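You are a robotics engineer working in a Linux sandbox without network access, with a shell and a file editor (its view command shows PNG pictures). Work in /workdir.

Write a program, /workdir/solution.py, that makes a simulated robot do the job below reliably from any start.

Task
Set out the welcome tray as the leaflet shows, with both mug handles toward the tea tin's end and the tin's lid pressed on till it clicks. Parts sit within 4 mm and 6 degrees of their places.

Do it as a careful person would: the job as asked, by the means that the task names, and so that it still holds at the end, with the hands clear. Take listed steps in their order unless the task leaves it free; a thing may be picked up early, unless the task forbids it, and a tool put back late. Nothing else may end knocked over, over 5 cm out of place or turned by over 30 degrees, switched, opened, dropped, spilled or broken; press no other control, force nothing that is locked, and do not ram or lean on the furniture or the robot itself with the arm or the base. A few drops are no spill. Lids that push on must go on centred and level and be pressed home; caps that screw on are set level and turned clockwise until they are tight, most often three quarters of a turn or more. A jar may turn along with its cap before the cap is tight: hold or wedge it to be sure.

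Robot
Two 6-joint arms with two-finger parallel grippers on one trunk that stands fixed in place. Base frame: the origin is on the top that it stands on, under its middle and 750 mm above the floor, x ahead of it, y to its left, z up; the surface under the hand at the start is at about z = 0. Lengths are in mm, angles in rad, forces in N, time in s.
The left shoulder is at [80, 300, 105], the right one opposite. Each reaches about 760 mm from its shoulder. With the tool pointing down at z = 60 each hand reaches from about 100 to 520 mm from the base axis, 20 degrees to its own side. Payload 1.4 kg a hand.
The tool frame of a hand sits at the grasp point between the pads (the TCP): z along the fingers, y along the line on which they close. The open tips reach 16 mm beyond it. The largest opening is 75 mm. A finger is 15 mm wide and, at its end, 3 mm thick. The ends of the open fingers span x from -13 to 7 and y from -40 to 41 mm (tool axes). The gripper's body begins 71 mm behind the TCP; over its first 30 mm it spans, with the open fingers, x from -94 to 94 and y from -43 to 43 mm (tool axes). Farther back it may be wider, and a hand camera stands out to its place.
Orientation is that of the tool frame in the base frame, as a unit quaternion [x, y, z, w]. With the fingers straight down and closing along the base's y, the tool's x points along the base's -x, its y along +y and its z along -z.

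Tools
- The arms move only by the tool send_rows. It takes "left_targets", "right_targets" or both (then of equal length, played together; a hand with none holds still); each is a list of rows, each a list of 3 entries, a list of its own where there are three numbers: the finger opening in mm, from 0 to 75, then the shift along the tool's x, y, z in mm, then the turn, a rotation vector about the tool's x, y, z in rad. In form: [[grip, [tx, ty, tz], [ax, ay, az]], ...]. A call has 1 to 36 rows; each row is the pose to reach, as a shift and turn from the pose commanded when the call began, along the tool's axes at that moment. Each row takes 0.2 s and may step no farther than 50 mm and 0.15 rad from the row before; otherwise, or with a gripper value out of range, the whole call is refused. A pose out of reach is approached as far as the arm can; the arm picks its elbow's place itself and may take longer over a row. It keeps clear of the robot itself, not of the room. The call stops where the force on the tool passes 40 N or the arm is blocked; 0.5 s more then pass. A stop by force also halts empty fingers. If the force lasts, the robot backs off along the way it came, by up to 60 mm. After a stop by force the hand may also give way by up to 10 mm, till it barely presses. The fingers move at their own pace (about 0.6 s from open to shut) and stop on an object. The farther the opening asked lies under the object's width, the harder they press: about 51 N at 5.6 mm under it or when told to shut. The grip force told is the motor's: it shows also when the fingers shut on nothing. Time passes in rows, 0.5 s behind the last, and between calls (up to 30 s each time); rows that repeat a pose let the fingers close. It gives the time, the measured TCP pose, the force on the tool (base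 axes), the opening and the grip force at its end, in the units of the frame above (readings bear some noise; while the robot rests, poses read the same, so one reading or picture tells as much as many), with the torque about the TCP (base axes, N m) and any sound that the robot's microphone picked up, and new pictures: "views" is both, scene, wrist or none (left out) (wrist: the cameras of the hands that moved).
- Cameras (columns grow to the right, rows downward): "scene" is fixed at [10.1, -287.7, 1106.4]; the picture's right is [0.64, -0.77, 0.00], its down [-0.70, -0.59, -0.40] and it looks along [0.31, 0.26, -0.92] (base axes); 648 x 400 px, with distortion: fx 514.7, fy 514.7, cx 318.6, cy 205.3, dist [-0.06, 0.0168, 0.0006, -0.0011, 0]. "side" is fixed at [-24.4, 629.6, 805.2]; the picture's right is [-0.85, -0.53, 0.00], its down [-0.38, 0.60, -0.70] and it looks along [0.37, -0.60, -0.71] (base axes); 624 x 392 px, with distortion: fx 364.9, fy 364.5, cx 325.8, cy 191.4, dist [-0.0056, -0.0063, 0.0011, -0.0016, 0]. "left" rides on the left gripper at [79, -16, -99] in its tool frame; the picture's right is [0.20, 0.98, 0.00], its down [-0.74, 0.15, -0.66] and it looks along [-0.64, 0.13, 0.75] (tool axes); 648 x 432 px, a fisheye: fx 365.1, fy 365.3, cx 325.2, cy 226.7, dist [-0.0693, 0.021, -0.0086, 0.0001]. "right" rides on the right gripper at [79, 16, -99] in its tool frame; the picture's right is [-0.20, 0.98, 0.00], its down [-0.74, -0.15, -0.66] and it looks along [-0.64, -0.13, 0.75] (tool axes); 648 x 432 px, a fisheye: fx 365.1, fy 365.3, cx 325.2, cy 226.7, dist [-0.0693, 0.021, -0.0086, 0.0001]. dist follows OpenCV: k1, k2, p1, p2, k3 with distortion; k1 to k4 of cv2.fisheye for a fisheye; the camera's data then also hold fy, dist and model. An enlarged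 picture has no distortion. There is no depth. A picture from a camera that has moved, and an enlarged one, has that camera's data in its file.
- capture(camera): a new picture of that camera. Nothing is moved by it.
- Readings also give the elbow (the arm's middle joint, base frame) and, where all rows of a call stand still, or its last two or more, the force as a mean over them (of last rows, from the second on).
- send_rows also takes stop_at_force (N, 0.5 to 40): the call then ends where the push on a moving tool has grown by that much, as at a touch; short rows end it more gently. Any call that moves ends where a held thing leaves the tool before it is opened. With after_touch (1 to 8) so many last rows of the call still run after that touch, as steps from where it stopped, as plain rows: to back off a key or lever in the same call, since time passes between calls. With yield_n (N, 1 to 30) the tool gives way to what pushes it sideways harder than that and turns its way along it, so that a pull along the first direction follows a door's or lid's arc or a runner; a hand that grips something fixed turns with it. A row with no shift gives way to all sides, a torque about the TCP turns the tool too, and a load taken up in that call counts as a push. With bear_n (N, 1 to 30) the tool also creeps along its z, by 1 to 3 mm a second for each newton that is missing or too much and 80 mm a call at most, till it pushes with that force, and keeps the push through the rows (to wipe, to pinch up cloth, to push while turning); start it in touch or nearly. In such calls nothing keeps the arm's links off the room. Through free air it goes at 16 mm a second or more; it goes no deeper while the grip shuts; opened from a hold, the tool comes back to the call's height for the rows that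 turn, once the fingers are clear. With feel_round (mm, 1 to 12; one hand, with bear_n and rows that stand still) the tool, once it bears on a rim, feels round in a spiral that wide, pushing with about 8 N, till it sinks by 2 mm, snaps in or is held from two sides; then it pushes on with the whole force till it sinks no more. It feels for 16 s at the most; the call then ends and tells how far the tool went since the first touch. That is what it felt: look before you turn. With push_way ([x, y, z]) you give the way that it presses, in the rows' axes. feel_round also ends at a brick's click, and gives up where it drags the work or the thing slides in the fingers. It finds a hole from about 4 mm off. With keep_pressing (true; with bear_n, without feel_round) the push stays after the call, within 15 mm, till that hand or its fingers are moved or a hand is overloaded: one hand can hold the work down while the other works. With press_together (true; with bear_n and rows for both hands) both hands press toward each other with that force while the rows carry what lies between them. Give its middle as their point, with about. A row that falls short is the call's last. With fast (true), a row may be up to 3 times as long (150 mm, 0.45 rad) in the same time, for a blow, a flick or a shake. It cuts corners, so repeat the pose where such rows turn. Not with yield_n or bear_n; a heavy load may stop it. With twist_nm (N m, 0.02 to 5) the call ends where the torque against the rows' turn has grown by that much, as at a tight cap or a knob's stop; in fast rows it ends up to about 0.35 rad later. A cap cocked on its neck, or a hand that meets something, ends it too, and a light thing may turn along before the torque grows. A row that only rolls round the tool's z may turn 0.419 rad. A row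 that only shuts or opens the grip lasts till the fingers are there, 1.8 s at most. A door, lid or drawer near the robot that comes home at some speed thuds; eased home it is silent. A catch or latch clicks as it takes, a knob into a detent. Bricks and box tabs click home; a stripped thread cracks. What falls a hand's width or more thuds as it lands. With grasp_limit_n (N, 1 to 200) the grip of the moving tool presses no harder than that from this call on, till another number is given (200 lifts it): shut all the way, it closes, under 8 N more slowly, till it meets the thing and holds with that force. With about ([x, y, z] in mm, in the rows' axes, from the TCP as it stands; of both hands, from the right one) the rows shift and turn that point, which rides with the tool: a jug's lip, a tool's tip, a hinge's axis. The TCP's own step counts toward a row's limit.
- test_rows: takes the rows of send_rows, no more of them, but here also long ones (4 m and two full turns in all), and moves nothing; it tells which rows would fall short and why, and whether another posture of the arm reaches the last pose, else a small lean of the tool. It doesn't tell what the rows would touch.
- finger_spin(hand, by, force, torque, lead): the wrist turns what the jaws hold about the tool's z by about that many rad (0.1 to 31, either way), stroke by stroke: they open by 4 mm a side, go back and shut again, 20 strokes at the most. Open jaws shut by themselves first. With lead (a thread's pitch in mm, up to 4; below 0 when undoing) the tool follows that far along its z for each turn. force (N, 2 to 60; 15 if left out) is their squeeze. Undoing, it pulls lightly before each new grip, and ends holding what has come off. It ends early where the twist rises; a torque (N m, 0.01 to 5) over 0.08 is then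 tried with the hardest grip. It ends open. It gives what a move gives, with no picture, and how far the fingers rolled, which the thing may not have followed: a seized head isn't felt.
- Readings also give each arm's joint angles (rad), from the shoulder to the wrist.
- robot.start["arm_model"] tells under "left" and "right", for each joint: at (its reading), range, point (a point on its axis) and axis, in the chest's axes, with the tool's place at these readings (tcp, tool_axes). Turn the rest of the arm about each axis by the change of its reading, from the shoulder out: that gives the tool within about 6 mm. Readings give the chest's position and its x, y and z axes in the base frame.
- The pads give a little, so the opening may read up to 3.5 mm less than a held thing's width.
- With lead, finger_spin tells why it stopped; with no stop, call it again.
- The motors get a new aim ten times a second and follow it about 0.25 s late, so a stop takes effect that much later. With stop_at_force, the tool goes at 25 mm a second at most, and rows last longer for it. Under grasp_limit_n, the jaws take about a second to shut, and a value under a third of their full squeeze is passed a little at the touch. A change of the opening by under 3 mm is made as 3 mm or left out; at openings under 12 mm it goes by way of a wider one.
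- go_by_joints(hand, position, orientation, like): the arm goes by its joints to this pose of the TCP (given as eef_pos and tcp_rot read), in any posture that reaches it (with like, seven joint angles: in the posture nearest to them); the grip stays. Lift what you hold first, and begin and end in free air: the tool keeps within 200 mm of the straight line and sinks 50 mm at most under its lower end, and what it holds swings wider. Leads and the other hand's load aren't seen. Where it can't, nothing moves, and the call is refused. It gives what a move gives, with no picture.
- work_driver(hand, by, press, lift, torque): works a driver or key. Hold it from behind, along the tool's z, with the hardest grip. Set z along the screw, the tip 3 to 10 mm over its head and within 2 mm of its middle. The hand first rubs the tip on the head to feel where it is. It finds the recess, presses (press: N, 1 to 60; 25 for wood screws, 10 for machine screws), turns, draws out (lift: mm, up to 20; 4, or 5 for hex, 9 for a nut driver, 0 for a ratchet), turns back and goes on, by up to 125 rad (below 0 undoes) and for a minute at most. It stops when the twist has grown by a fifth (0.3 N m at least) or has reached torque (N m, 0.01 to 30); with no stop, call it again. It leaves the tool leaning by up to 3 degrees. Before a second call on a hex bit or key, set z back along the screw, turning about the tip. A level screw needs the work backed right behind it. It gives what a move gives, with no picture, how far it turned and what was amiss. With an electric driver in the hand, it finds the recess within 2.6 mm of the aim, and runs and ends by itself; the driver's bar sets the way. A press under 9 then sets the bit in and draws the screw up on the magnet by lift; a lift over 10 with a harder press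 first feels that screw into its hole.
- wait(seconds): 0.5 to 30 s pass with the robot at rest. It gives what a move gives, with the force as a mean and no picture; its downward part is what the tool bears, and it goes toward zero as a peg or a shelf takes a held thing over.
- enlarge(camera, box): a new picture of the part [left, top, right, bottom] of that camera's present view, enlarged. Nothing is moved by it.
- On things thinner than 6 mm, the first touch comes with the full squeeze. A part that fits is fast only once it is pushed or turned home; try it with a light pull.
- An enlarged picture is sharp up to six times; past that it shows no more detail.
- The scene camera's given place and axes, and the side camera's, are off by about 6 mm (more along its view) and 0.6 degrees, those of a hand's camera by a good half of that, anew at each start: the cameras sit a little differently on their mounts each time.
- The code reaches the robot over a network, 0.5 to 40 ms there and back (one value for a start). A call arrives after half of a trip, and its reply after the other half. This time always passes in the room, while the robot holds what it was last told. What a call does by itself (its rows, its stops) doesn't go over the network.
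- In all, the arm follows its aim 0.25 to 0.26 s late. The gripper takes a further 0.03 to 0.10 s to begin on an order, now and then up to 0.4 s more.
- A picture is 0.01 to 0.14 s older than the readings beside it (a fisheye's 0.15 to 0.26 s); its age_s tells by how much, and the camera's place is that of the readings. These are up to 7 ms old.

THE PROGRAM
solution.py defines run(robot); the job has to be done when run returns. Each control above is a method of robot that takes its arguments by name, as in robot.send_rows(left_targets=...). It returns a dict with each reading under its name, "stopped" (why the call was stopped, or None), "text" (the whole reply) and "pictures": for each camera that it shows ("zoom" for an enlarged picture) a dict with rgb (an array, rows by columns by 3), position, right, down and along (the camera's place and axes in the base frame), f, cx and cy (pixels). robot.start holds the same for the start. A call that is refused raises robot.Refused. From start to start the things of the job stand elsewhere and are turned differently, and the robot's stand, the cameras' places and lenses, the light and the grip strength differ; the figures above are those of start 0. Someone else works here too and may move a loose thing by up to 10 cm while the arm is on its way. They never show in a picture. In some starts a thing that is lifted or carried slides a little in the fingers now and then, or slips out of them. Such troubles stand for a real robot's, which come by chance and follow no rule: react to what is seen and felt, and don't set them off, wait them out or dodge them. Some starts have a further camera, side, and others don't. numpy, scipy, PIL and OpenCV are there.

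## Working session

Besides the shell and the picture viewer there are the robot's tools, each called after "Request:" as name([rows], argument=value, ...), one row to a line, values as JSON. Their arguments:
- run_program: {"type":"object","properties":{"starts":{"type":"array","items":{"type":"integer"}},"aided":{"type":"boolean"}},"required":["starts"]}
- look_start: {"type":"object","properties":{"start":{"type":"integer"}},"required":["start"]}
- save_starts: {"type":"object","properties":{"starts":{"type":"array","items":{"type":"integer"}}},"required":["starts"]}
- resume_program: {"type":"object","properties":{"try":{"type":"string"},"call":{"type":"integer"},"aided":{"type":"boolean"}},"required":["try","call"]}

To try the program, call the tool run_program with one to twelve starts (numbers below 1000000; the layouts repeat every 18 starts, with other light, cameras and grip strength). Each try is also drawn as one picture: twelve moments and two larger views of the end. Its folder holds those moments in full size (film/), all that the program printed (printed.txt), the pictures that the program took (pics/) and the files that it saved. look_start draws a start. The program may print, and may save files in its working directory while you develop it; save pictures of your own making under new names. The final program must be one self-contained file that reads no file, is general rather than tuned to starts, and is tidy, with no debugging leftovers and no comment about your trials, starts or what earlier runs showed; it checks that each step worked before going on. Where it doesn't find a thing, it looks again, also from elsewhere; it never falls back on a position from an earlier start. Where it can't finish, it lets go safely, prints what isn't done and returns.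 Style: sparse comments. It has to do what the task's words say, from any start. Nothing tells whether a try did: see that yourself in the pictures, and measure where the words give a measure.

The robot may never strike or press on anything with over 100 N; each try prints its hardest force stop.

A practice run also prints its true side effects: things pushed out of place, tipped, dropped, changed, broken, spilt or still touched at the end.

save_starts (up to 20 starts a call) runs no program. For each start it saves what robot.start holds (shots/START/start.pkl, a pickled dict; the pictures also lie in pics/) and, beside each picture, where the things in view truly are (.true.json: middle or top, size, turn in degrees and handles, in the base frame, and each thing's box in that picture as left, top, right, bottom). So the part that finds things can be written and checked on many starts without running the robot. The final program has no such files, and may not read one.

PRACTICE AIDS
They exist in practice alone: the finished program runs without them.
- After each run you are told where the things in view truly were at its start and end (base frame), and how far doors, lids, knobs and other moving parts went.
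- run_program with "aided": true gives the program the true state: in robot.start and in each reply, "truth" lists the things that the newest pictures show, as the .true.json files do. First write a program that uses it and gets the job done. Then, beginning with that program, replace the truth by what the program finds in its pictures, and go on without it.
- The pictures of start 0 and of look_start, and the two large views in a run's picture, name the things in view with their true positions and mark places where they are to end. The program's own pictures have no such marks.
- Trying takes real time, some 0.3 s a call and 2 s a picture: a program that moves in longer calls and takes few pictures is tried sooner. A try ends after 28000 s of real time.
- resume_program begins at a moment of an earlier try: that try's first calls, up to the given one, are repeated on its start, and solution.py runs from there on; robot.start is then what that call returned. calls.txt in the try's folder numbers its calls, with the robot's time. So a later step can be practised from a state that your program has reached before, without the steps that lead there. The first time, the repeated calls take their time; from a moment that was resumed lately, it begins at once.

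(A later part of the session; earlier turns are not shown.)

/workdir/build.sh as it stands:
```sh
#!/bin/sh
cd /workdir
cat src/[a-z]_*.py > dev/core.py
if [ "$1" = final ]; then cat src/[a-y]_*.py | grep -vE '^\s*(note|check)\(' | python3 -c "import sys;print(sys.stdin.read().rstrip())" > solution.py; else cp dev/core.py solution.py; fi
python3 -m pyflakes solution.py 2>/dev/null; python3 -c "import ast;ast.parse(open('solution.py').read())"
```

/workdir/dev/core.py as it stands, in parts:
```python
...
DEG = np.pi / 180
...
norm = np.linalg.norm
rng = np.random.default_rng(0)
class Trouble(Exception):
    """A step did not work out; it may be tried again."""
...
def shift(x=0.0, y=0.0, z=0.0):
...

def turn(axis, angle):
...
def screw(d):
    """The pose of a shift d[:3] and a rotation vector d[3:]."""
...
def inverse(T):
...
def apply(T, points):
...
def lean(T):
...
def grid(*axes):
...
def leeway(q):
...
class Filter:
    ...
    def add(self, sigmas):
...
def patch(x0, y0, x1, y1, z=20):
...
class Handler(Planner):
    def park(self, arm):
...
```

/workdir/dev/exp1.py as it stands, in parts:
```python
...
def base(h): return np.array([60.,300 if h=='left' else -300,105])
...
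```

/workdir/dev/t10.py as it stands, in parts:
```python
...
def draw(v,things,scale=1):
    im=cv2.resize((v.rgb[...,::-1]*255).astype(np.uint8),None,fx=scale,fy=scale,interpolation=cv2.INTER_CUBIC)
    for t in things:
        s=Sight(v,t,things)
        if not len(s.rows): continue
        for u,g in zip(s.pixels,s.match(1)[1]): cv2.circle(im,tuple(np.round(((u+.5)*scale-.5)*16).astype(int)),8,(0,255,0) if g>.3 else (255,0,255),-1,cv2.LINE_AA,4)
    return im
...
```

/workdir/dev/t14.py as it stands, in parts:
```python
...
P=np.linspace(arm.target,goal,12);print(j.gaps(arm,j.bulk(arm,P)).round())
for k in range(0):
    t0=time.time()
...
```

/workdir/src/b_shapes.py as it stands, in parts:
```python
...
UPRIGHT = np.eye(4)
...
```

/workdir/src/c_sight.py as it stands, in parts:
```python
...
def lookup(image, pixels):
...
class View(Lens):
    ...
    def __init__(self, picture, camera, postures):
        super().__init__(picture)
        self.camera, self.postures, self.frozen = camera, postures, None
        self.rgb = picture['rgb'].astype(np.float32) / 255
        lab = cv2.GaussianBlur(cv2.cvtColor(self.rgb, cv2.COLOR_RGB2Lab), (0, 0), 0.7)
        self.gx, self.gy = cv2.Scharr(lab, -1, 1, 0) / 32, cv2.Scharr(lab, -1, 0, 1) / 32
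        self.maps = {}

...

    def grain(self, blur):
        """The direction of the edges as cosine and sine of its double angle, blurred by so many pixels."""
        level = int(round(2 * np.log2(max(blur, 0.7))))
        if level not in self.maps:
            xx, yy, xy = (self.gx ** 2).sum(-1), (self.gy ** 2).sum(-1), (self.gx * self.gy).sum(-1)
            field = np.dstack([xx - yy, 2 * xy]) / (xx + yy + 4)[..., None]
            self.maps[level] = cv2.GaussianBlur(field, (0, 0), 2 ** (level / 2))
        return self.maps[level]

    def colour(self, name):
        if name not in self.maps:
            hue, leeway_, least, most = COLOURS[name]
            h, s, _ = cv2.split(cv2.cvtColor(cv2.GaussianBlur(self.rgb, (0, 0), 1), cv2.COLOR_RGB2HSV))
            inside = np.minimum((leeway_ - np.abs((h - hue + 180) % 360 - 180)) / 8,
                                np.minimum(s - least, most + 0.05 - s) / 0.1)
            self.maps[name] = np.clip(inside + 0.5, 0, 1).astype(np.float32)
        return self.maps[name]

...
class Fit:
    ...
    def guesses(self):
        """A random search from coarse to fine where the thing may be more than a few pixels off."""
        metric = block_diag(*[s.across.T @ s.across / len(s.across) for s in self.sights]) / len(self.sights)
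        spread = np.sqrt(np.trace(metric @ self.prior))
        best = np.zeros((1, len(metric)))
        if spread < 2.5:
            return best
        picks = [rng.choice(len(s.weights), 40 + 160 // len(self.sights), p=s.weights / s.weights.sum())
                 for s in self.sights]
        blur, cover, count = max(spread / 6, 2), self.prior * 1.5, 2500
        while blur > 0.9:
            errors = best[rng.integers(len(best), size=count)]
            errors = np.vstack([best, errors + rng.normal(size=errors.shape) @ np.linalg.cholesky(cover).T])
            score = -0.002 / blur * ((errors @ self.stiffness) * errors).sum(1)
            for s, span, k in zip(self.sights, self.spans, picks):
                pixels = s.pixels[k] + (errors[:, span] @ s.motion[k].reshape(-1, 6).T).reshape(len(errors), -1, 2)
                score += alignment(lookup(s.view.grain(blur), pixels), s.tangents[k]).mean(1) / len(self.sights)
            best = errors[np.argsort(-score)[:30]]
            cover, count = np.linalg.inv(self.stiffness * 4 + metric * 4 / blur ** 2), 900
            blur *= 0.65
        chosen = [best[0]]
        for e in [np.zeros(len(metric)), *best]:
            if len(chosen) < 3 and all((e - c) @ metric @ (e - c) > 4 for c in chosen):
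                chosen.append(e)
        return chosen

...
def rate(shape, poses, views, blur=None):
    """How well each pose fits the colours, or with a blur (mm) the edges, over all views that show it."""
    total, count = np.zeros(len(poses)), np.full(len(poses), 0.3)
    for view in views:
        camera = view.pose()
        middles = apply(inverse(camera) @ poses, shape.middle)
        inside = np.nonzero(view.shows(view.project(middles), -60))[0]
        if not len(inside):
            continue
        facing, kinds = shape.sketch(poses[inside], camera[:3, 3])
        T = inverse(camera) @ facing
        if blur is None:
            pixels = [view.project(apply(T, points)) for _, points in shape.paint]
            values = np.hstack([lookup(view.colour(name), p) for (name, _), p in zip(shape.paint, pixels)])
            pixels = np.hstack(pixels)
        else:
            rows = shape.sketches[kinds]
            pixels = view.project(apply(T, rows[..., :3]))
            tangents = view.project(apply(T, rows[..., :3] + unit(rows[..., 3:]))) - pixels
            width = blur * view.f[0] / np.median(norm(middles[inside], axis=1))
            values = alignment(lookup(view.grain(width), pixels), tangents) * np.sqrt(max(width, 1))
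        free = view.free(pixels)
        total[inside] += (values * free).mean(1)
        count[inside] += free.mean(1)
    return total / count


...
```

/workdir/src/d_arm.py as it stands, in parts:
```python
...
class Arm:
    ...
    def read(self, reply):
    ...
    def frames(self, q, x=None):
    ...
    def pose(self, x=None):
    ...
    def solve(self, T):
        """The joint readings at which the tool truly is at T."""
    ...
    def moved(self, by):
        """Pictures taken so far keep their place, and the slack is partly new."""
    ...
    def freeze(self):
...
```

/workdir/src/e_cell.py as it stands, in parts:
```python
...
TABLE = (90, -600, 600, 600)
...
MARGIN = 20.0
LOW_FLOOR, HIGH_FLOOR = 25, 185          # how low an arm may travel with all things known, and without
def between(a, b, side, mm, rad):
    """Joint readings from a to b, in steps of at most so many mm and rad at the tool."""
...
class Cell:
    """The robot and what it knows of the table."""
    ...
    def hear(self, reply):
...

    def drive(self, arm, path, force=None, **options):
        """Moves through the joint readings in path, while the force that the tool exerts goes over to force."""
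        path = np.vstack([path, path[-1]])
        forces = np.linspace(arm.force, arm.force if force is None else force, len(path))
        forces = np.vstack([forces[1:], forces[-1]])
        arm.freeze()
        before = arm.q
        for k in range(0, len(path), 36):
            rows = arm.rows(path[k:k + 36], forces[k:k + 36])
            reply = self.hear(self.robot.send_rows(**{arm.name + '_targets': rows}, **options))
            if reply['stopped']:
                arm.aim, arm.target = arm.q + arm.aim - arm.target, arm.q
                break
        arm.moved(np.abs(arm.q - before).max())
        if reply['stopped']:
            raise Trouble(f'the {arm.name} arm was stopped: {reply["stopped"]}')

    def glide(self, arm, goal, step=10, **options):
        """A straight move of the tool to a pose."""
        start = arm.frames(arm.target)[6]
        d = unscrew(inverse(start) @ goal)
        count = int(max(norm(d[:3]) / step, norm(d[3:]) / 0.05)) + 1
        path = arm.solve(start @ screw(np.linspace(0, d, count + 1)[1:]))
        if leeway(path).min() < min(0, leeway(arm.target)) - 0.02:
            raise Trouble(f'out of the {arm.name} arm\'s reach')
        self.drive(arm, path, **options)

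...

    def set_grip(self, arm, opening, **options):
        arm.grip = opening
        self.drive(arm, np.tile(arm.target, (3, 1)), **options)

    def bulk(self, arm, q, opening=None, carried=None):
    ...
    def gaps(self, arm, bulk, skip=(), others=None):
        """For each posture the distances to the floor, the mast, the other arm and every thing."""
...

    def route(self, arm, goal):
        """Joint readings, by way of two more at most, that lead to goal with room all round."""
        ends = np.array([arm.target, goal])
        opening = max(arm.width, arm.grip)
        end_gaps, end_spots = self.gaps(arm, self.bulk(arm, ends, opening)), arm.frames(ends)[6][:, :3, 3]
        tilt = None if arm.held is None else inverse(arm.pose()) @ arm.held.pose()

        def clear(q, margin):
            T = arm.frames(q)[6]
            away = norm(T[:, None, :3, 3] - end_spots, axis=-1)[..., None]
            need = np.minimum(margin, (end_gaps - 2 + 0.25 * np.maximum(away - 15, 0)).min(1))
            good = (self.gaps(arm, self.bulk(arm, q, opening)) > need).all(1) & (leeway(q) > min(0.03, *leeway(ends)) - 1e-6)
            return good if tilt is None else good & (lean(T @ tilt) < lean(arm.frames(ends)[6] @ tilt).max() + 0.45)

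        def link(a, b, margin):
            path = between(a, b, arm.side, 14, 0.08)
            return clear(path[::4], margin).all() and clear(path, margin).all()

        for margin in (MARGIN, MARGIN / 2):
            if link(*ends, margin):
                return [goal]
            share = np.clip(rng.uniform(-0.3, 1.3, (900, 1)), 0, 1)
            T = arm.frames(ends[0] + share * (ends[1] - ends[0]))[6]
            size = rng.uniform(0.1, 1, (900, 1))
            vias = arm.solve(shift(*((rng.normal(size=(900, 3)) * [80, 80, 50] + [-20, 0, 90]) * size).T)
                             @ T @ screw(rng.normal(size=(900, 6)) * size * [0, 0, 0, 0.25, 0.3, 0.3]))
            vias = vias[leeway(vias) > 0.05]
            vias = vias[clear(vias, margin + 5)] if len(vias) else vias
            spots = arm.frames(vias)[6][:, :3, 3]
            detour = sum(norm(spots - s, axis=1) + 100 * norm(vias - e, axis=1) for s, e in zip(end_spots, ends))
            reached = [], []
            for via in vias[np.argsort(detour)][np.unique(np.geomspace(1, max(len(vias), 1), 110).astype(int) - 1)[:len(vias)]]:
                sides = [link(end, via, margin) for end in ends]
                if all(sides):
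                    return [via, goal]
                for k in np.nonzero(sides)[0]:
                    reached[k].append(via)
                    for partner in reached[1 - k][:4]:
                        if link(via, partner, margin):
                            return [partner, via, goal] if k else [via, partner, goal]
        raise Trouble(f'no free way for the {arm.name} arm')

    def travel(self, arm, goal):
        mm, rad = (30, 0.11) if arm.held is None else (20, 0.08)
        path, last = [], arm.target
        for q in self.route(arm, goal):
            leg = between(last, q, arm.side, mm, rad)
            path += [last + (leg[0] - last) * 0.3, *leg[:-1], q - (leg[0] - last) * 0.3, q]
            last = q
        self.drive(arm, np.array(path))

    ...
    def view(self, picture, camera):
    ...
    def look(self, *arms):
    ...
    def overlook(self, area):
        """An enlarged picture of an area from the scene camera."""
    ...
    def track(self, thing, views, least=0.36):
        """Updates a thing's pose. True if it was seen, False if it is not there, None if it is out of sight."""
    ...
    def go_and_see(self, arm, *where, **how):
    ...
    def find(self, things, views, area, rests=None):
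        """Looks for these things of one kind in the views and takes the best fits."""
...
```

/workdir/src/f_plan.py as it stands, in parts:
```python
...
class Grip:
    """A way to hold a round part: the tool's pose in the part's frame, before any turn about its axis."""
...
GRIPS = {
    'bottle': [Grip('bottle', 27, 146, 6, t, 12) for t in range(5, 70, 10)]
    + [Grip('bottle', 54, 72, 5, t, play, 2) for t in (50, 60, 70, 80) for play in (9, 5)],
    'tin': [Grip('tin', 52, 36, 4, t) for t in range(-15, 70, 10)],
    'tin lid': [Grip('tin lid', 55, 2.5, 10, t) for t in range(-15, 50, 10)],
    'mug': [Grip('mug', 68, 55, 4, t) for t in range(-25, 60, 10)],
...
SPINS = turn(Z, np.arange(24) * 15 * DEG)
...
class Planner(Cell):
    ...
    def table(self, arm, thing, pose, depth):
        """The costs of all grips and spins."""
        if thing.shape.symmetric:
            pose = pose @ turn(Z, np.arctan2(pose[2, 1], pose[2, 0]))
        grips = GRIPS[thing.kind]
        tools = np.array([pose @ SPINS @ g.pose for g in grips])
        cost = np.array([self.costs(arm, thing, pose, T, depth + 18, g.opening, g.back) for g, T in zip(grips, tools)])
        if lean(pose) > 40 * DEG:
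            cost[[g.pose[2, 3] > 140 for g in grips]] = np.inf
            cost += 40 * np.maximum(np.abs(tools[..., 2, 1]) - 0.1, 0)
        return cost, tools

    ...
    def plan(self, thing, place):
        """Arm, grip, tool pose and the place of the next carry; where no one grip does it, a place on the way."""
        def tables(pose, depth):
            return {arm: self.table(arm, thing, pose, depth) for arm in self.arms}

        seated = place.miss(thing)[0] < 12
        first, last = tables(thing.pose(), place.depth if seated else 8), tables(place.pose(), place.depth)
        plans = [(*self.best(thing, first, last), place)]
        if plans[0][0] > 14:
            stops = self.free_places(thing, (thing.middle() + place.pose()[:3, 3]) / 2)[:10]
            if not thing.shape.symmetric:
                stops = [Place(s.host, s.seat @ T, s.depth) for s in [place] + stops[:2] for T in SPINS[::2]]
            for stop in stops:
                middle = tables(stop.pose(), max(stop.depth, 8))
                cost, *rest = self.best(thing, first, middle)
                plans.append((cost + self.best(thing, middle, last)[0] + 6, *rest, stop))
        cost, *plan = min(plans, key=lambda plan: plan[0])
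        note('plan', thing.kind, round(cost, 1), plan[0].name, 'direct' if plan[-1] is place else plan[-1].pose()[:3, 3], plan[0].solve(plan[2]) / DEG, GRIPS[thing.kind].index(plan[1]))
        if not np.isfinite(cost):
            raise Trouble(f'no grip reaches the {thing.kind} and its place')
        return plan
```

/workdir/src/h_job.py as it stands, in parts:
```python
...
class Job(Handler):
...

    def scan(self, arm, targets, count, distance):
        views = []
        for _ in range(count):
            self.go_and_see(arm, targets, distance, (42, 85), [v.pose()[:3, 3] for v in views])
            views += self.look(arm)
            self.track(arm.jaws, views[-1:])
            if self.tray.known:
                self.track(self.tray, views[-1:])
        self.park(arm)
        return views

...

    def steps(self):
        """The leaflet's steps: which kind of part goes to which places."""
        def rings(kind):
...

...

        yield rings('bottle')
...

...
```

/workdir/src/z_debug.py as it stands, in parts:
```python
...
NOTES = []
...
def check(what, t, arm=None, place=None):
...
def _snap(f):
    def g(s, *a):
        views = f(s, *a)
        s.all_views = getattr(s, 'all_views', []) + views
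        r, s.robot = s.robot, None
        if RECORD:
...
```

```bash
cd /workdir && python3 - <<'E'
p='src/e_cell.py';s=open(p).read()
a=s.index("    def route(");b=s.index("    def travel(")
s=s[:a]+'''    def route(self, arm, goal):
        """Joint readings that lead to goal with room all round: two random trees grow till they meet."""
        ends, opening = np.array([arm.target, goal]), max(arm.width, arm.grip)
        end_gaps, end_poses = self.gaps(arm, self.bulk(arm, ends, opening)), arm.frames(ends)[6]
        load = np.eye(4) if arm.held is None else inverse(arm.pose()) @ arm.held.pose()
        steepest = np.pi if arm.held is None else lean(end_poses @ load).max() + 0.45
        margin = MARGIN

        def clear(q):
            T = arm.frames(q)[6]
            away = norm(T[:, None, :3, 3] - end_poses[:, :3, 3], axis=-1)[..., None]
            need = np.minimum(margin, (end_gaps - 1.5 + margin / 80 * np.maximum(away - 15, 0)).min(1))
            return (self.gaps(arm, self.bulk(arm, q, opening)) > need).all(1) & (lean(T @ load) <= steepest) \\
                & (leeway(q) > min(0.03, *leeway(ends)) - 1e-6)

        def link(a, b):
            path = between(a, b, arm.side, 12, 0.07)
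            return clear(path[len(path) // 8::max(len(path) // 4, 1)]).all() and clear(path).all()

        def shorten(path):
            path = np.vstack([np.linspace(a, b, 3, endpoint=False) for a, b in zip(path, path[1:])] + [path[-1]])
            kept = [0]
            while kept[-1] < len(path) - 1:
                later = range(len(path) - 1, kept[-1] + 1, -1)
                kept.append(next((k for k in later if link(path[kept[-1]], path[k])), kept[-1] + 1))
            return path[kept]

        trees, tried = [[[end]] for end in ends], set()
        for step in range(50):
            margin = MARGIN if step < 20 else MARGIN / 2
            tips = [np.array([branch[-1] for branch in tree]) for tree in trees]
            length = [np.array([norm(np.diff(branch, axis=0), axis=1).sum() for branch in tree]) for tree in trees]
            total = 2 * norm(tips[0][:, None] - tips[1], axis=-1) + length[0][:, None] + length[1]
            pairs = [divmod(k, total.shape[1]) for k in np.argsort(total, None)[:len(tried) + 6]]
            for i, j in [pair for pair in pairs if pair not in tried][:6]:
                tried.add((i, j))
                if link(tips[0][i], tips[1][j]):
                    path = np.array(trees[0][i] + trees[1][j][::-1])
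                    return path[1:] if len(path) == 2 else shorten(shorten(path)[::-1])[-2::-1]
            T = arm.frames(ends[0] + np.clip(rng.uniform(-0.4, 1.4, (200, 1)), 0, 1) * (ends[1] - ends[0]))[6]
            size = rng.uniform(0.1, 1, (200, 1))
            aims = arm.solve(shift(*((rng.normal(size=(200, 3)) * [80, 80, 60] + [-40, 0, 130]) * size).T)
                             @ T @ screw(rng.normal(size=(200, 6)) * size * [0, 0, 0, 0.25, 0.3, 0.3]))
            aims, mine = np.vstack([aims[leeway(aims) > 0.05][:20], tips[1 - step % 2][-4:]]), step % 2
            nearest = norm(aims[:, None] - tips[mine], axis=-1).argmin(1)
            way = aims - tips[mine][nearest]
            way /= np.maximum(np.abs(way).max(1, keepdims=True) / 0.45, 1)
            Q = tips[mine][nearest, None] + way[:, None] * np.linspace(0, 1, 15)[1:, None]
            for k, q, count in zip(nearest, Q, clear(Q.reshape(-1, 6)).reshape(len(Q), -1).cumprod(1).sum(1)):
                if count > 2:
                    trees[mine].append(trees[mine][k] + [q[count - 1]])
        raise Trouble(f'no free way for the {arm.name} arm')

'''+s[b:]
a=s.index("    def drive(");b=s.index("    def glide(")
s=s[:a]+'''    def drive(self, arm, path, force=None):
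        """Moves through the joint readings in path, while the force that the tool exerts goes over to force."""
        force = arm.force if force is None else force
        path = np.vstack([path] + [path[-1]] * max(int(norm(force - arm.force) / 2) + 1 - len(path), 0))
        forces = np.linspace(arm.force, force, len(path) + 1)[1:]
        path, forces, before = np.vstack([path, path[-1]]), np.vstack([forces, force]), arm.q
        arm.freeze()
        for k in range(0, len(path), 36):
            rows = arm.rows(path[k:k + 36], forces[k:k + 36])
            reply = self.hear(self.robot.send_rows(**{arm.name + '_targets': rows}))
            if reply['stopped']:
                arm.aim, arm.target = arm.q + arm.aim - arm.target, arm.q
                break
        arm.moved(np.abs(arm.q - before).max())
        if reply['stopped']:
            raise Trouble(f'the {arm.name} arm was stopped: {reply["stopped"]}')

'''+s[b:]
s=s.replace("def glide(self, arm, goal, step=10, **options):","def glide(self, arm, goal, step=10, force=None):").replace("self.drive(arm, path, **options)","self.drive(arm, path, force)")
s=s.replace("def set_grip(self, arm, opening, **options):","def set_grip(self, arm, opening):").replace("np.tile(arm.target, (3, 1)), **options)","np.tile(arm.target, (3, 1)))")
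open(p,'w').write(s)
p='src/z_debug.py';s=open(p).read()
s=s.replace("        s.all_views = getattr(s, 'all_views', []) + views\n","        s.all_views = getattr(s, 'all_views', []) + views if s.floor > 100 else []\n")
open(p,'w').write(s)
E
./build.sh; sed -i 's/for k in range(0):/for k in range(6):/' dev/t14.py; python3 dev/t14.py | sed -n '15,60p' | head -50
```

```text
[[24.9  5.4 84.7 50.4 -2.4  4.3]
 [55.2 16.  64.  58.3 -2.2  3.3]
 [66.8 27.2 61.8 62.5  0.9 -0.6]] [[ 421.8 -127.2  203.7]
 [ 310.    60.3  240.8]
 [ 246.8  104.5  163.3]]
1.3123047351837158
[[52.  -8.4 87.4 73.5 -0.3  6.5]
 [66.8 27.2 61.8 62.5  0.9 -0.6]] [[227.7 -88.5 231.6]
 [246.8 104.5 163.3]]
4.47931432723999
no free way for the right arm
7.072063446044922
no free way for the right arm
7.296077489852905
[[34.1 -6.2 87.9 62.   7.8 22.6]
 [59.9  7.3 72.2 65.4 10.5 25.2]
 [66.8 27.2 61.8 62.5  0.9 -0.6]] [[ 337.1 -127.6  234. ]
 [ 266.4   15.5  240.6]
 [ 246.8  104.5  163.3]]
1.8270463943481445
[[49.7 12.6 69.5 57.4  0.6  0.4]
 [58.3 17.1 63.4 59.7  1.2  1.4]
 [66.8 27.2 61.8 62.5  0.9 -0.6]] [[341.4  16.5 233.1]
 [299.3  65.7 233.1]
 [246.8 104.5 163.3]]
0.7224287986755371
230 180 [62.   3.6 88.3 59.7 -1.  -5. ] 49.0
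[('floor', 8), ('floor', 26), ('floor', 43), ('leaflet', 57), ('bottle', 43), ('bottle', -7), ('bottle', 1), ('infuser lid', 13), ('infuser lid', 13), ('infuser lid', 13), ('infuser lid', 16), ('infuser lid', 28), ('infuser', 33), ('infuser', 30), ('infuser', 26), ('infuser', 21)] 0.4304513539194298
280 180 [ 54.6   9.6  81.5  60.9  -4.1 -11.7] 47.0
[('floor', 8), ('floor', 27), ('floor', 45), ('leaflet', 53), ('leaflet', 52), ('bottle', -1), ('bottle', -6), ('bottle', 14), ('bottle', 14), ('bottle', 10), ('bottle', 10), ('bottle', 15), ('bottle', 23), ('infuser', 28), ('infuser', 24), ('infuser', 21)] 0.5320985533259006
230 220 [62.   6.3 75.9 69.5 -1.  -5. ] 32.0
[('floor', 8), ('floor', 32), ('floor', 56), ('floor', 60), ('bottle', 43), ('bottle', -8), ('bottle', 10), ('infuser lid', 53), ('infuser lid', 53), ('infuser lid', 47), ('infuser lid', 41), ('infuser lid', 42), ('infuser lid', 48), ('infuser', 40), ('infuser', 31), ('infuser', 21)] 0.4305075054131995
280 220 [ 54.6  12.7  68.2  71.1  -4.1 -11.7] 28.999999999999996
[('floor', 8), ('floor', 34), ('floor', 58), ('leaflet', 57), ('floor', 60), ('bottle', 12), ('bottle', -4), ('bottle', 24), ('bottle', 24), ('bottle', 17), ('bottle', 17), ('bottle', 22), ('bottle', 29), ('bottle', 37), ('infuser', 30), ('infuser', 21)] 0.5322484928448673
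```

```bash
cd /workdir && cat > dev/t15.py <<'E'
exec(open('dev/t14.py').read().split("for k in range(6)")[0])
import inspect
src=inspect.getsource(Cell.route).replace("        raise Trouble","        print([len(t) for t in trees],[arm.frames(t)[6][:,:3,3][::len(t)//12+1].round() for t in tips]);raise Trouble")
import textwrap;exec(textwrap.dedent(src))
for k in range(4):
    try: route(j,arm,goal)
    except Trouble: break
for dz in (20,40,60,80):
  for back in (0,20):
    q=arm.solve(shift(-back*.3,-back,dz)@arm.frames(goal)[6]);print(dz,back,q/DEG,j.gaps(arm,j.bulk(arm,q[None])).round())
E
python3 dev/t15.py | tail -40
```

```text
 [48. 60. 60. 60. 60. 60. 60. 60. 60. 60. 60. 60. 60. 60. 60. 60.]
 [59. 60. 60. 60. 38. 60. 60. 60. 60. 60. 60. 60. 60. 60. 60. 60.]
 [60. 60. 60. 60. 20. 60. 60. 60. 60. 60. 60. 60. 60. 60. 60. 60.]
 [60. 60. 60. 60. 28. 60. 60. 60. 41. 60. 60. 60. 60. 60. 60. 60.]
 [60. 60. 60. 60. 45. 60. 60. 60. 21. 60. 60. 60. 60. 60. 60. 60.]
 [60. 60. 60. 60. 60. 60. 60. 28. 14. 60. 60. 60. 60. 60. 60. 60.]
 [60. 60. 60. 60. 60. 60. 60. -5. 47. 60. 60. 54. 56. 60. 60. 55.]
 [60. 60. 60. 60. 60. 60. 60. -2. 60. 60. 60. 46. 51. 32. 21. 49.]
 [60. 48. 34. 60. 60. 60. 60. 60. 60. 60. 60. 60. 60. 35. 21. 60.]]
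[493, 396] [array([[ 301., -426.,   66.],
       [ 406., -154.,  153.],
       [ 195., -439.,  208.],
       [ 228., -382.,  202.],
       [ 356., -218.,  175.],
       [ 405., -188.,  248.],
       [ 333., -120.,  315.],
       [ 408., -172.,  247.],
       [ 408., -172.,  247.],
       [ 314.,  -88.,  293.],
       [ 292., -318.,  185.],
       [ 403., -371.,  140.]]), array([[ 247.,  105.,  163.],
       [ 244.,   95.,  194.],
       [ 418., -138.,  145.],
       [ 405., -188.,  248.],
       [ 403., -313.,  128.],
       [ 380., -314.,  244.],
       [ 231., -333.,  225.],
       [ 229.,   81.,  204.],
       [ 405., -188.,  248.],
       [ 245.,   91.,  161.],
       [ 323., -394.,  132.],
       [ 322., -415.,  122.]])]
20 0 [66.8 29.1 54.2 68.3  0.9 -0.6] [[60. 48. 30. 60. 60. 60. 60. 60. 60. 60. 60. 60. 60. 55. 41. 60.]]
20 20 [66.4 23.1 63.2 65.3  0.8 -0.9] [[60. 51. 39. 60. 60. 60. 60. 58. 60. 60. 60. 56. 60. 55. 41. 60.]]
40 0 [66.8 32.1 44.4 75.   0.9 -0.6] [[60. 48. 30. 60. 60. 60. 60. 60. 60. 60. 60. 60. 60. 60. 60. 60.]]
40 20 [66.4 25.2 55.2 71.2  0.8 -0.9] [[60. 51. 36. 60. 60. 60. 60. 60. 60. 60. 60. 60. 60. 60. 60. 60.]]
60 0 [66.8 38.  28.9 84.6  0.9 -0.6] [[60. 48. 27. 60. 60. 60. 60. 60. 60. 60. 60. 60. 60. 60. 60. 60.]]
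60 20 [66.4 28.5 45.1 78.   0.8 -0.9] [[60. 51. 33. 60. 60. 60. 60. 60. 60. 60. 60. 60. 60. 60. 60. 60.]]
80 0 [65.2 44.3 13.8 97.4 -0.4 -0.9] [[60. 57. 39. 60. 60. 60. 60. 60. 60. 60. 60. 60. 60. 60. 60. 60.]]
80 20 [66.4 34.8 28.9 87.8  0.8 -0.9] [[60. 50. 34. 60. 60. 60. 60. 60. 60. 60. 60. 60. 60. 60. 60. 60.]]
```

```bash
cd /workdir && python3 - <<'E'
p='src/e_cell.py';s=open(p).read()
s=s.replace('''            length = [np.array([norm(np.diff(branch, axis=0), axis=1).sum() for branch in tree]) for tree in trees]
            total = 2 * norm(tips[0][:, None] - tips[1], axis=-1) + length[0][:, None] + length[1]
            pairs = [divmod(k, total.shape[1]) for k in np.argsort(total, None)[:len(tried) + 6]]
''','''            spans = norm(tips[0][:, None] - tips[1], axis=-1)
            pairs = [divmod(k, len(tips[1])) for k in np.argsort(spans, None)[:len(tried) + 6]]
''')
open(p,'w').write(s)
E
./build.sh; python3 dev/t14.py | sed -n '15,60p' | head -34
```

```text
[[46.6 -5.4 88.5 75.3 12.2 23.7]
 [49.2 -0.8 84.4 75.2  6.4 20. ]
 [66.8 27.2 61.8 62.5  0.9 -0.6]] [[ 264.  -120.9  212.4]
 [ 257.5  -88.4  210.5]
 [ 246.8  104.5  163.3]]
1.1535553932189941
[[52.4 -1.9 83.1 61.7 36.4 21.9]
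 [62.4 10.  75.  66.7 13.5 15.4]
 [66.8 27.2 61.8 62.5  0.9 -0.6]] [[337.4 -93.4 257.1]
 [261.9   8.  207.7]
 [246.8 104.5 163.3]]
1.5745525360107422
[[38.2 -1.8 79.  75.3  1.5  0.2]
 [49.7  0.4 80.4 72.6  3.   2.7]
 [66.8 27.2 61.8 62.5  0.9 -0.6]] [[ 301.5 -124.   240.4]
 [ 271.6  -72.7  226. ]
 [ 246.8  104.5  163.3]]
1.1380157470703125
[[65.9  8.1 68.8 56.1 23.3 28.8]
 [66.8 27.2 61.8 62.5  0.9 -0.6]] [[280.1  57.3 279.1]
 [246.8 104.5 163.3]]
0.9059321880340576
[[39.7 -5.1 83.8 58.  -4.9 -3.5]
 [66.3 20.5 63.3 62.9  0.7 -3.8]
 [66.8 27.2 61.8 62.5  0.9 -0.6]] [[325.3 -74.3 258.7]
 [245.2  88.5 203.8]
 [246.8 104.5 163.3]]
1.2004485130310059
[[36.5 -7.6 90.2 60.8 16.7 25.6]
 [62.3  1.4 81.8 49.4  5.1  8.7]
 [66.8 27.2 61.8 62.5  0.9 -0.6]] [[ 340.3 -137.9  231.8]
 [ 259.7   44.5  249.8]
 [ 246.8  104.5  163.3]]
1.2354774475097656
```

```bash
cd /workdir && python3 - <<'E'
p='src/f_plan.py';s=open(p).read()
s=s.replace("+ [Grip('bottle', 54, 72, 5, t, play, 2) for t in (50, 60, 70, 80) for play in (9, 5)],","+ [Grip('bottle', 54, 74, depth, t, play, 2) for t in (50, 58, 66) for depth, play in ((5, 9), (9, 4))],")
s=s.replace('''        if thing.shape.symmetric:
            pose = pose @ turn(Z, np.arctan2(pose[2, 1], pose[2, 0]))
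        grips = GRIPS[thing.kind]
        tools = np.array([pose @ SPINS @ g.pose for g in grips])
''','''        grips, spins, fallen = GRIPS[thing.kind], SPINS, lean(pose) > 40 * DEG
        if thing.shape.symmetric and fallen:
            spins = turn(Z, np.arctan2(pose[2, 1], pose[2, 0]) + grid((0, 180), range(-35, 36, 5)).sum(1) * DEG)
        tools = np.array([pose @ spins @ g.pose for g in grips])
''')
s=s.replace('''        if lean(pose) > 40 * DEG:
            cost[[g.pose[2, 3] > 140 for g in grips]] = np.inf
            cost += 40 * np.maximum(np.abs(tools[..., 2, 1]) - 0.1, 0)
''','''        if fallen:
            cost[[g.pose[2, 3] > 140 for g in grips]] = np.inf
            cost += 12 * np.abs(tools[..., 2, 1])
''')
s=s.replace("cost[fine] = np.where(gaps.min(1) > 0.5, (np.maximum(14 - gaps, 0) ** 2).sum(1) / 25, np.inf) \\","tight = np.maximum(14 - gaps, 0) ** 2 / 25 + np.maximum(3 - gaps, 0) * 3\n            cost[fine] = np.where(gaps.min(1) > -3, tight.sum(1), np.inf) \\")
s=s.replace("if plans[0][0] > 14:","if plans[0][0] - min(cost.min() for cost, _ in first.values()) - min(cost.min() for cost, _ in last.values()) > 10:")
open(p,'w').write(s)
p='src/h_job.py';s=open(p).read()
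a=s.index("    def scan(");b=s.index("    def steps(")
s=s[:a]+'''    def scan(self, arm, base, area, count):
        """Pictures of the tray or a board from several sides; these big things calibrate the arm."""
        views = []
        for _ in range(count):
            corner = base.shape.size[:2] / 2 + 25
            targets = apply(base.pose(), patch(*-corner, *corner)) if base.known else patch(*area)
            self.go_and_see(arm, targets, (270, 430), (45, 85), [v.pose()[:3, 3] for v in views])
            views += self.look(arm)
            self.track(arm.jaws, views[-1:])
            if not base.known:
                self.find([base], views[-1:], area)
            for thing in sorted([self.tray, *self.boards], key=lambda t: t is not base):
                if thing.known:
                    self.track(thing, views[-1:])
        return views

    def survey(self):
        for move in (self.rise, self.park):
            for arm in self.arms:
                move(arm)
        middle, sides = (180, -260, 470, 260), [(200, 170, 490, 520), (200, -520, 490, -170)]
        views = self.overlook((150, -320, 720, 320))
        self.find([self.tray], views, middle)
        for arm, board, area in zip(self.arms, self.boards, sides):
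            views += self.scan(arm, self.tray, middle, 3)
            views += self.overlook(np.add(area, (-60, -70, 60, 70)))
            self.find([board], views[-4:], area)
            views += self.scan(arm, board, area, 3)
            self.park(arm)
        for attempt in range(3):
            if not self.leaflet.known:
                self.find([self.leaflet], views, (450, -260, 700, 260))
            for kind, parts in self.parts.items():
                missing = [t for t in parts if not t.known]
                if missing:
                    self.find(missing, views, TABLE, None if attempt or kind == 'bottle' else [UPRIGHT])
            if all(t.known for t in self.things) or attempt == 2:
                break
            for arm, board, area in zip(self.arms, self.boards, sides):
                views += self.scan(arm, board, area, 2) + self.scan(arm, self.tray, middle, 1)
                self.park(arm)
        if not self.tray.known:
            raise Trouble('the tray is not to be found')
        for t in self.things:
            check('survey', t)
        self.floor = LOW_FLOOR

'''+s[b:]
open(p,'w').write(s)
p='src/c_sight.py';s=open(p).read()
s=s.replace('''        self.rgb = picture['rgb'].astype(np.float32) / 255
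        lab = cv2.GaussianBlur(cv2.cvtColor(self.rgb, cv2.COLOR_RGB2Lab), (0, 0), 0.7)''','''        self.rgb = np.ascontiguousarray(picture['rgb'], np.uint8)
        lab = cv2.GaussianBlur(cv2.cvtColor(self.rgb / np.float32(255), cv2.COLOR_RGB2Lab), (0, 0), 0.7)''')
s=s.replace('''    def grain(self, blur):
        """The direction of the edges as cosine and sine of its double angle, blurred by so many pixels."""
        level = int(round(2 * np.log2(max(blur, 0.7))))
        if level not in self.maps:
            xx, yy, xy = (self.gx ** 2).sum(-1), (self.gy ** 2).sum(-1), (self.gx * self.gy).sum(-1)
            field = np.dstack([xx - yy, 2 * xy]) / (xx + yy + 4)[..., None]
            self.maps[level] = cv2.GaussianBlur(field, (0, 0), 2 ** (level / 2))
        return self.maps[level]
''','''    def grain(self, blur, pixels):
        """The direction of the edges as cosine and sine of its double angle, blurred by so many pixels."""
        level = int(round(2 * np.log2(np.clip(blur, 0.7, 60))))
        sigma, step = 2 ** (level / 2), 2 ** max(level // 2, 0)
        if 'grain' not in self.maps:
            xx, yy, xy = (np.einsum('ijk,ijk->ij', *pair) for pair in ((self.gx,) * 2, (self.gy,) * 2, (self.gx, self.gy)))
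            self.maps['grain'] = np.dstack([xx - yy, 2 * xy]) / (xx + yy + 4)[..., None]
        if level not in self.maps:
            self.maps[level] = cv2.GaussianBlur(self.maps['grain'], (0, 0), sigma)[::step, ::step].copy()
        return lookup(self.maps[level], pixels / step)
''')
s=s.replace("lookup(s.view.grain(blur), pixels)","s.view.grain(blur, pixels)").replace("lookup(view.grain(width), pixels)","view.grain(width, pixels)")
s=s.replace("cv2.GaussianBlur(self.rgb, (0, 0), 1), cv2.COLOR_RGB2HSV","cv2.GaussianBlur(self.rgb / np.float32(255), (0, 0), 1), cv2.COLOR_RGB2HSV")
s=s.replace("self.maps[name] = np.clip(inside + 0.5, 0, 1).astype(np.float32)\n        return self.maps[name]","self.maps[name] = (np.clip(inside + 0.5, 0, 1) * 255).astype(np.uint8)\n        return lookup(self.maps[name], pixels) / 255")
s=s.replace("def colour(self, name):","def colour(self, name, pixels):").replace("lookup(view.colour(name), p)","view.colour(name, p)")
open(p,'w').write(s)
p='dev/t10.py';s=open(p).read()
s=s.replace("(v.rgb[...,::-1]*255).astype(np.uint8)","v.rgb[...,::-1]")
open(p,'w').write(s)
E
./build.sh; cat >> dev/t11.py <<'E'
    print('\n'.join(n[2:] for n in NOTES if 'bottle' in n or float(n.split(' left')[0].split(' right')[0].split()[-1])>7));NOTES.clear()
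E
export OMP_NUM_THREADS=1 OPENBLAS_NUM_THREADS=1; (python3 dev/t11.py 0 1 2 3 4 5 6 7 8 > v/p1.txt 2>&1 &  python3 dev/t11.py 9 10 11 12 13 14 15 16 17 > v/p2.txt 2>&1; wait); cat v/p1.txt v/p2.txt
```

```text
== 0 []
plan bottle -0.2 right direct [ 1.7  9.4 88.  47.8 -3.6 -5.2] 3
plan bottle 7.7 right direct [-44.4  34.5  82.4  63.4 -20.   41.1] 11
== 1 []
plan bottle -0.3 right direct [-10.1   5.   92.9  47.   -0.1  -0.1] 3
plan bottle 31.8 right direct [ 39.   49.3  64.3  67.2  30.8 -46.5] 12
== 2 []
plan bottle -0.5 right direct [ 6.1  4.1 90.6 60.4  2.6  5.6] 2
plan bottle -0.5 right direct [-9.9  2.9 91.9 60.5  3.4  7.4] 2
== 3 []
plan bottle -0.6 right direct [-29.6   6.1  88.4  60.5   1.4   3.1] 2
plan bottle 20.1 right direct [ 33.   28.9 101.6  38.   36.2 -54.2] 12
== 4 ['leaflet']
plan bottle 0.5 left direct [-49.6  31.8  68.7  24.8  -7.   -5. ] 5
plan bottle -0.2 left direct [-60.3  28.9  61.7  54.4  -1.9  -2.7] 3
== 5 []
plan bottle -0.2 right direct [  5.4  -5.9 103.7  47.4  -4.4  -6.2] 3
plan bottle 8.7 right direct [-39.2  43.7  67.9  63.2 -23.1  45.9] 11
== 6 []
plan bottle -0.3 right direct [ 9.6  4.  94.  47.  -0.3 -0.4] 3
plan bottle -0.7 right direct [-14.8   8.2  86.1  60.8   0.1   0.1] 2
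== 7 []
plan bottle -0.5 right direct [ 0.1  0.6 94.2 60.3 -2.5 -5.3] 2
plan bottle -0.6 right direct [-18.2   9.1  85.   61.    1.6   3.4] 2
== 8 []
plan bottle -0.2 right direct [-10.8  10.5  86.7  47.9  -2.7  -3.9] 3
plan bottle 23.6 right direct [ 36.7  40.9  83.6  42.2  39.7 -50.5] 12
== 9 ['leaflet']
plan bottle 0.2 right direct [ 12.5   1.  102.1  32.3  -6.7  -6.8] 4
plan bottle -0.3 right direct [-1.6 18.1 73.7 63.2  0.2  0.3] 2
== 10 []
plan bottle -0.2 right direct [ 17.9  -7.5 105.2  47.4   2.3   3.2] 3
plan bottle -0.6 right direct [-2.1  5.9 88.6 60.5 -0.  -0.1] 2
== 11 []
plan bottle -0.6 right direct [-35.8  -4.1  98.8  60.4  -1.6  -3.5] 2
plan bottle -0.6 right direct [-26.7  14.3  78.6  62.1  -2.   -4.3] 2
== 12 []
plan bottle -0.2 right direct [ 1.3  2.5 95.5 47.2  4.8  6.9] 3
plan bottle -0.6 right direct [-16.2   8.6  85.6  60.9  -1.3  -2.9] 2
== 13 []
plan bottle -0.1 right direct [ 22.4  -1.9 100.1  47.1   4.2   6. ] 3
plan bottle -0.5 right direct [ 1.8  5.1 89.5 60.5 -2.6 -5.6] 2
== 14 []
plan bottle -0.3 right direct [-4.3 12.9 80.4 61.8 -2.7 -5.8] 2
plan bottle -0.4 right direct [-21.6  29.   58.1  68.   -2.4  -5.1] 2
== 15 []
plan bottle -0.2 right direct [ 3.6  3.8 94.2 47.   2.1  3. ] 3
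plan bottle 8.6 right direct [-39.3  43.3  68.6  63.  -23.1  45.8] 11
== 16 ['leaflet']
plan bottle -0.1 right direct [  9.3 -10.3 107.4  48.    4.2   6. ] 3
plan bottle -0.5 right direct [-16.1  19.   72.5  63.7   2.9   6.3] 2
== 17 ['leaflet']
plan bottle 0.2 right direct [  8.8  -3.3 106.3  32.2  -4.3  -4.4] 4
plan bottle 7.6 right direct [-32.2  41.4  71.   63.4 -19.6  54.1] 11
```

```bash
cd /workdir && (nohup sh -c 'while true; do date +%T; ps -eo pcpu,rss,nlwp,args --sort=-rss | head -7 | cut -c1-110; sleep 60; done' > v/mon.txt 2>&1 &)
```

```text
(no output)
```

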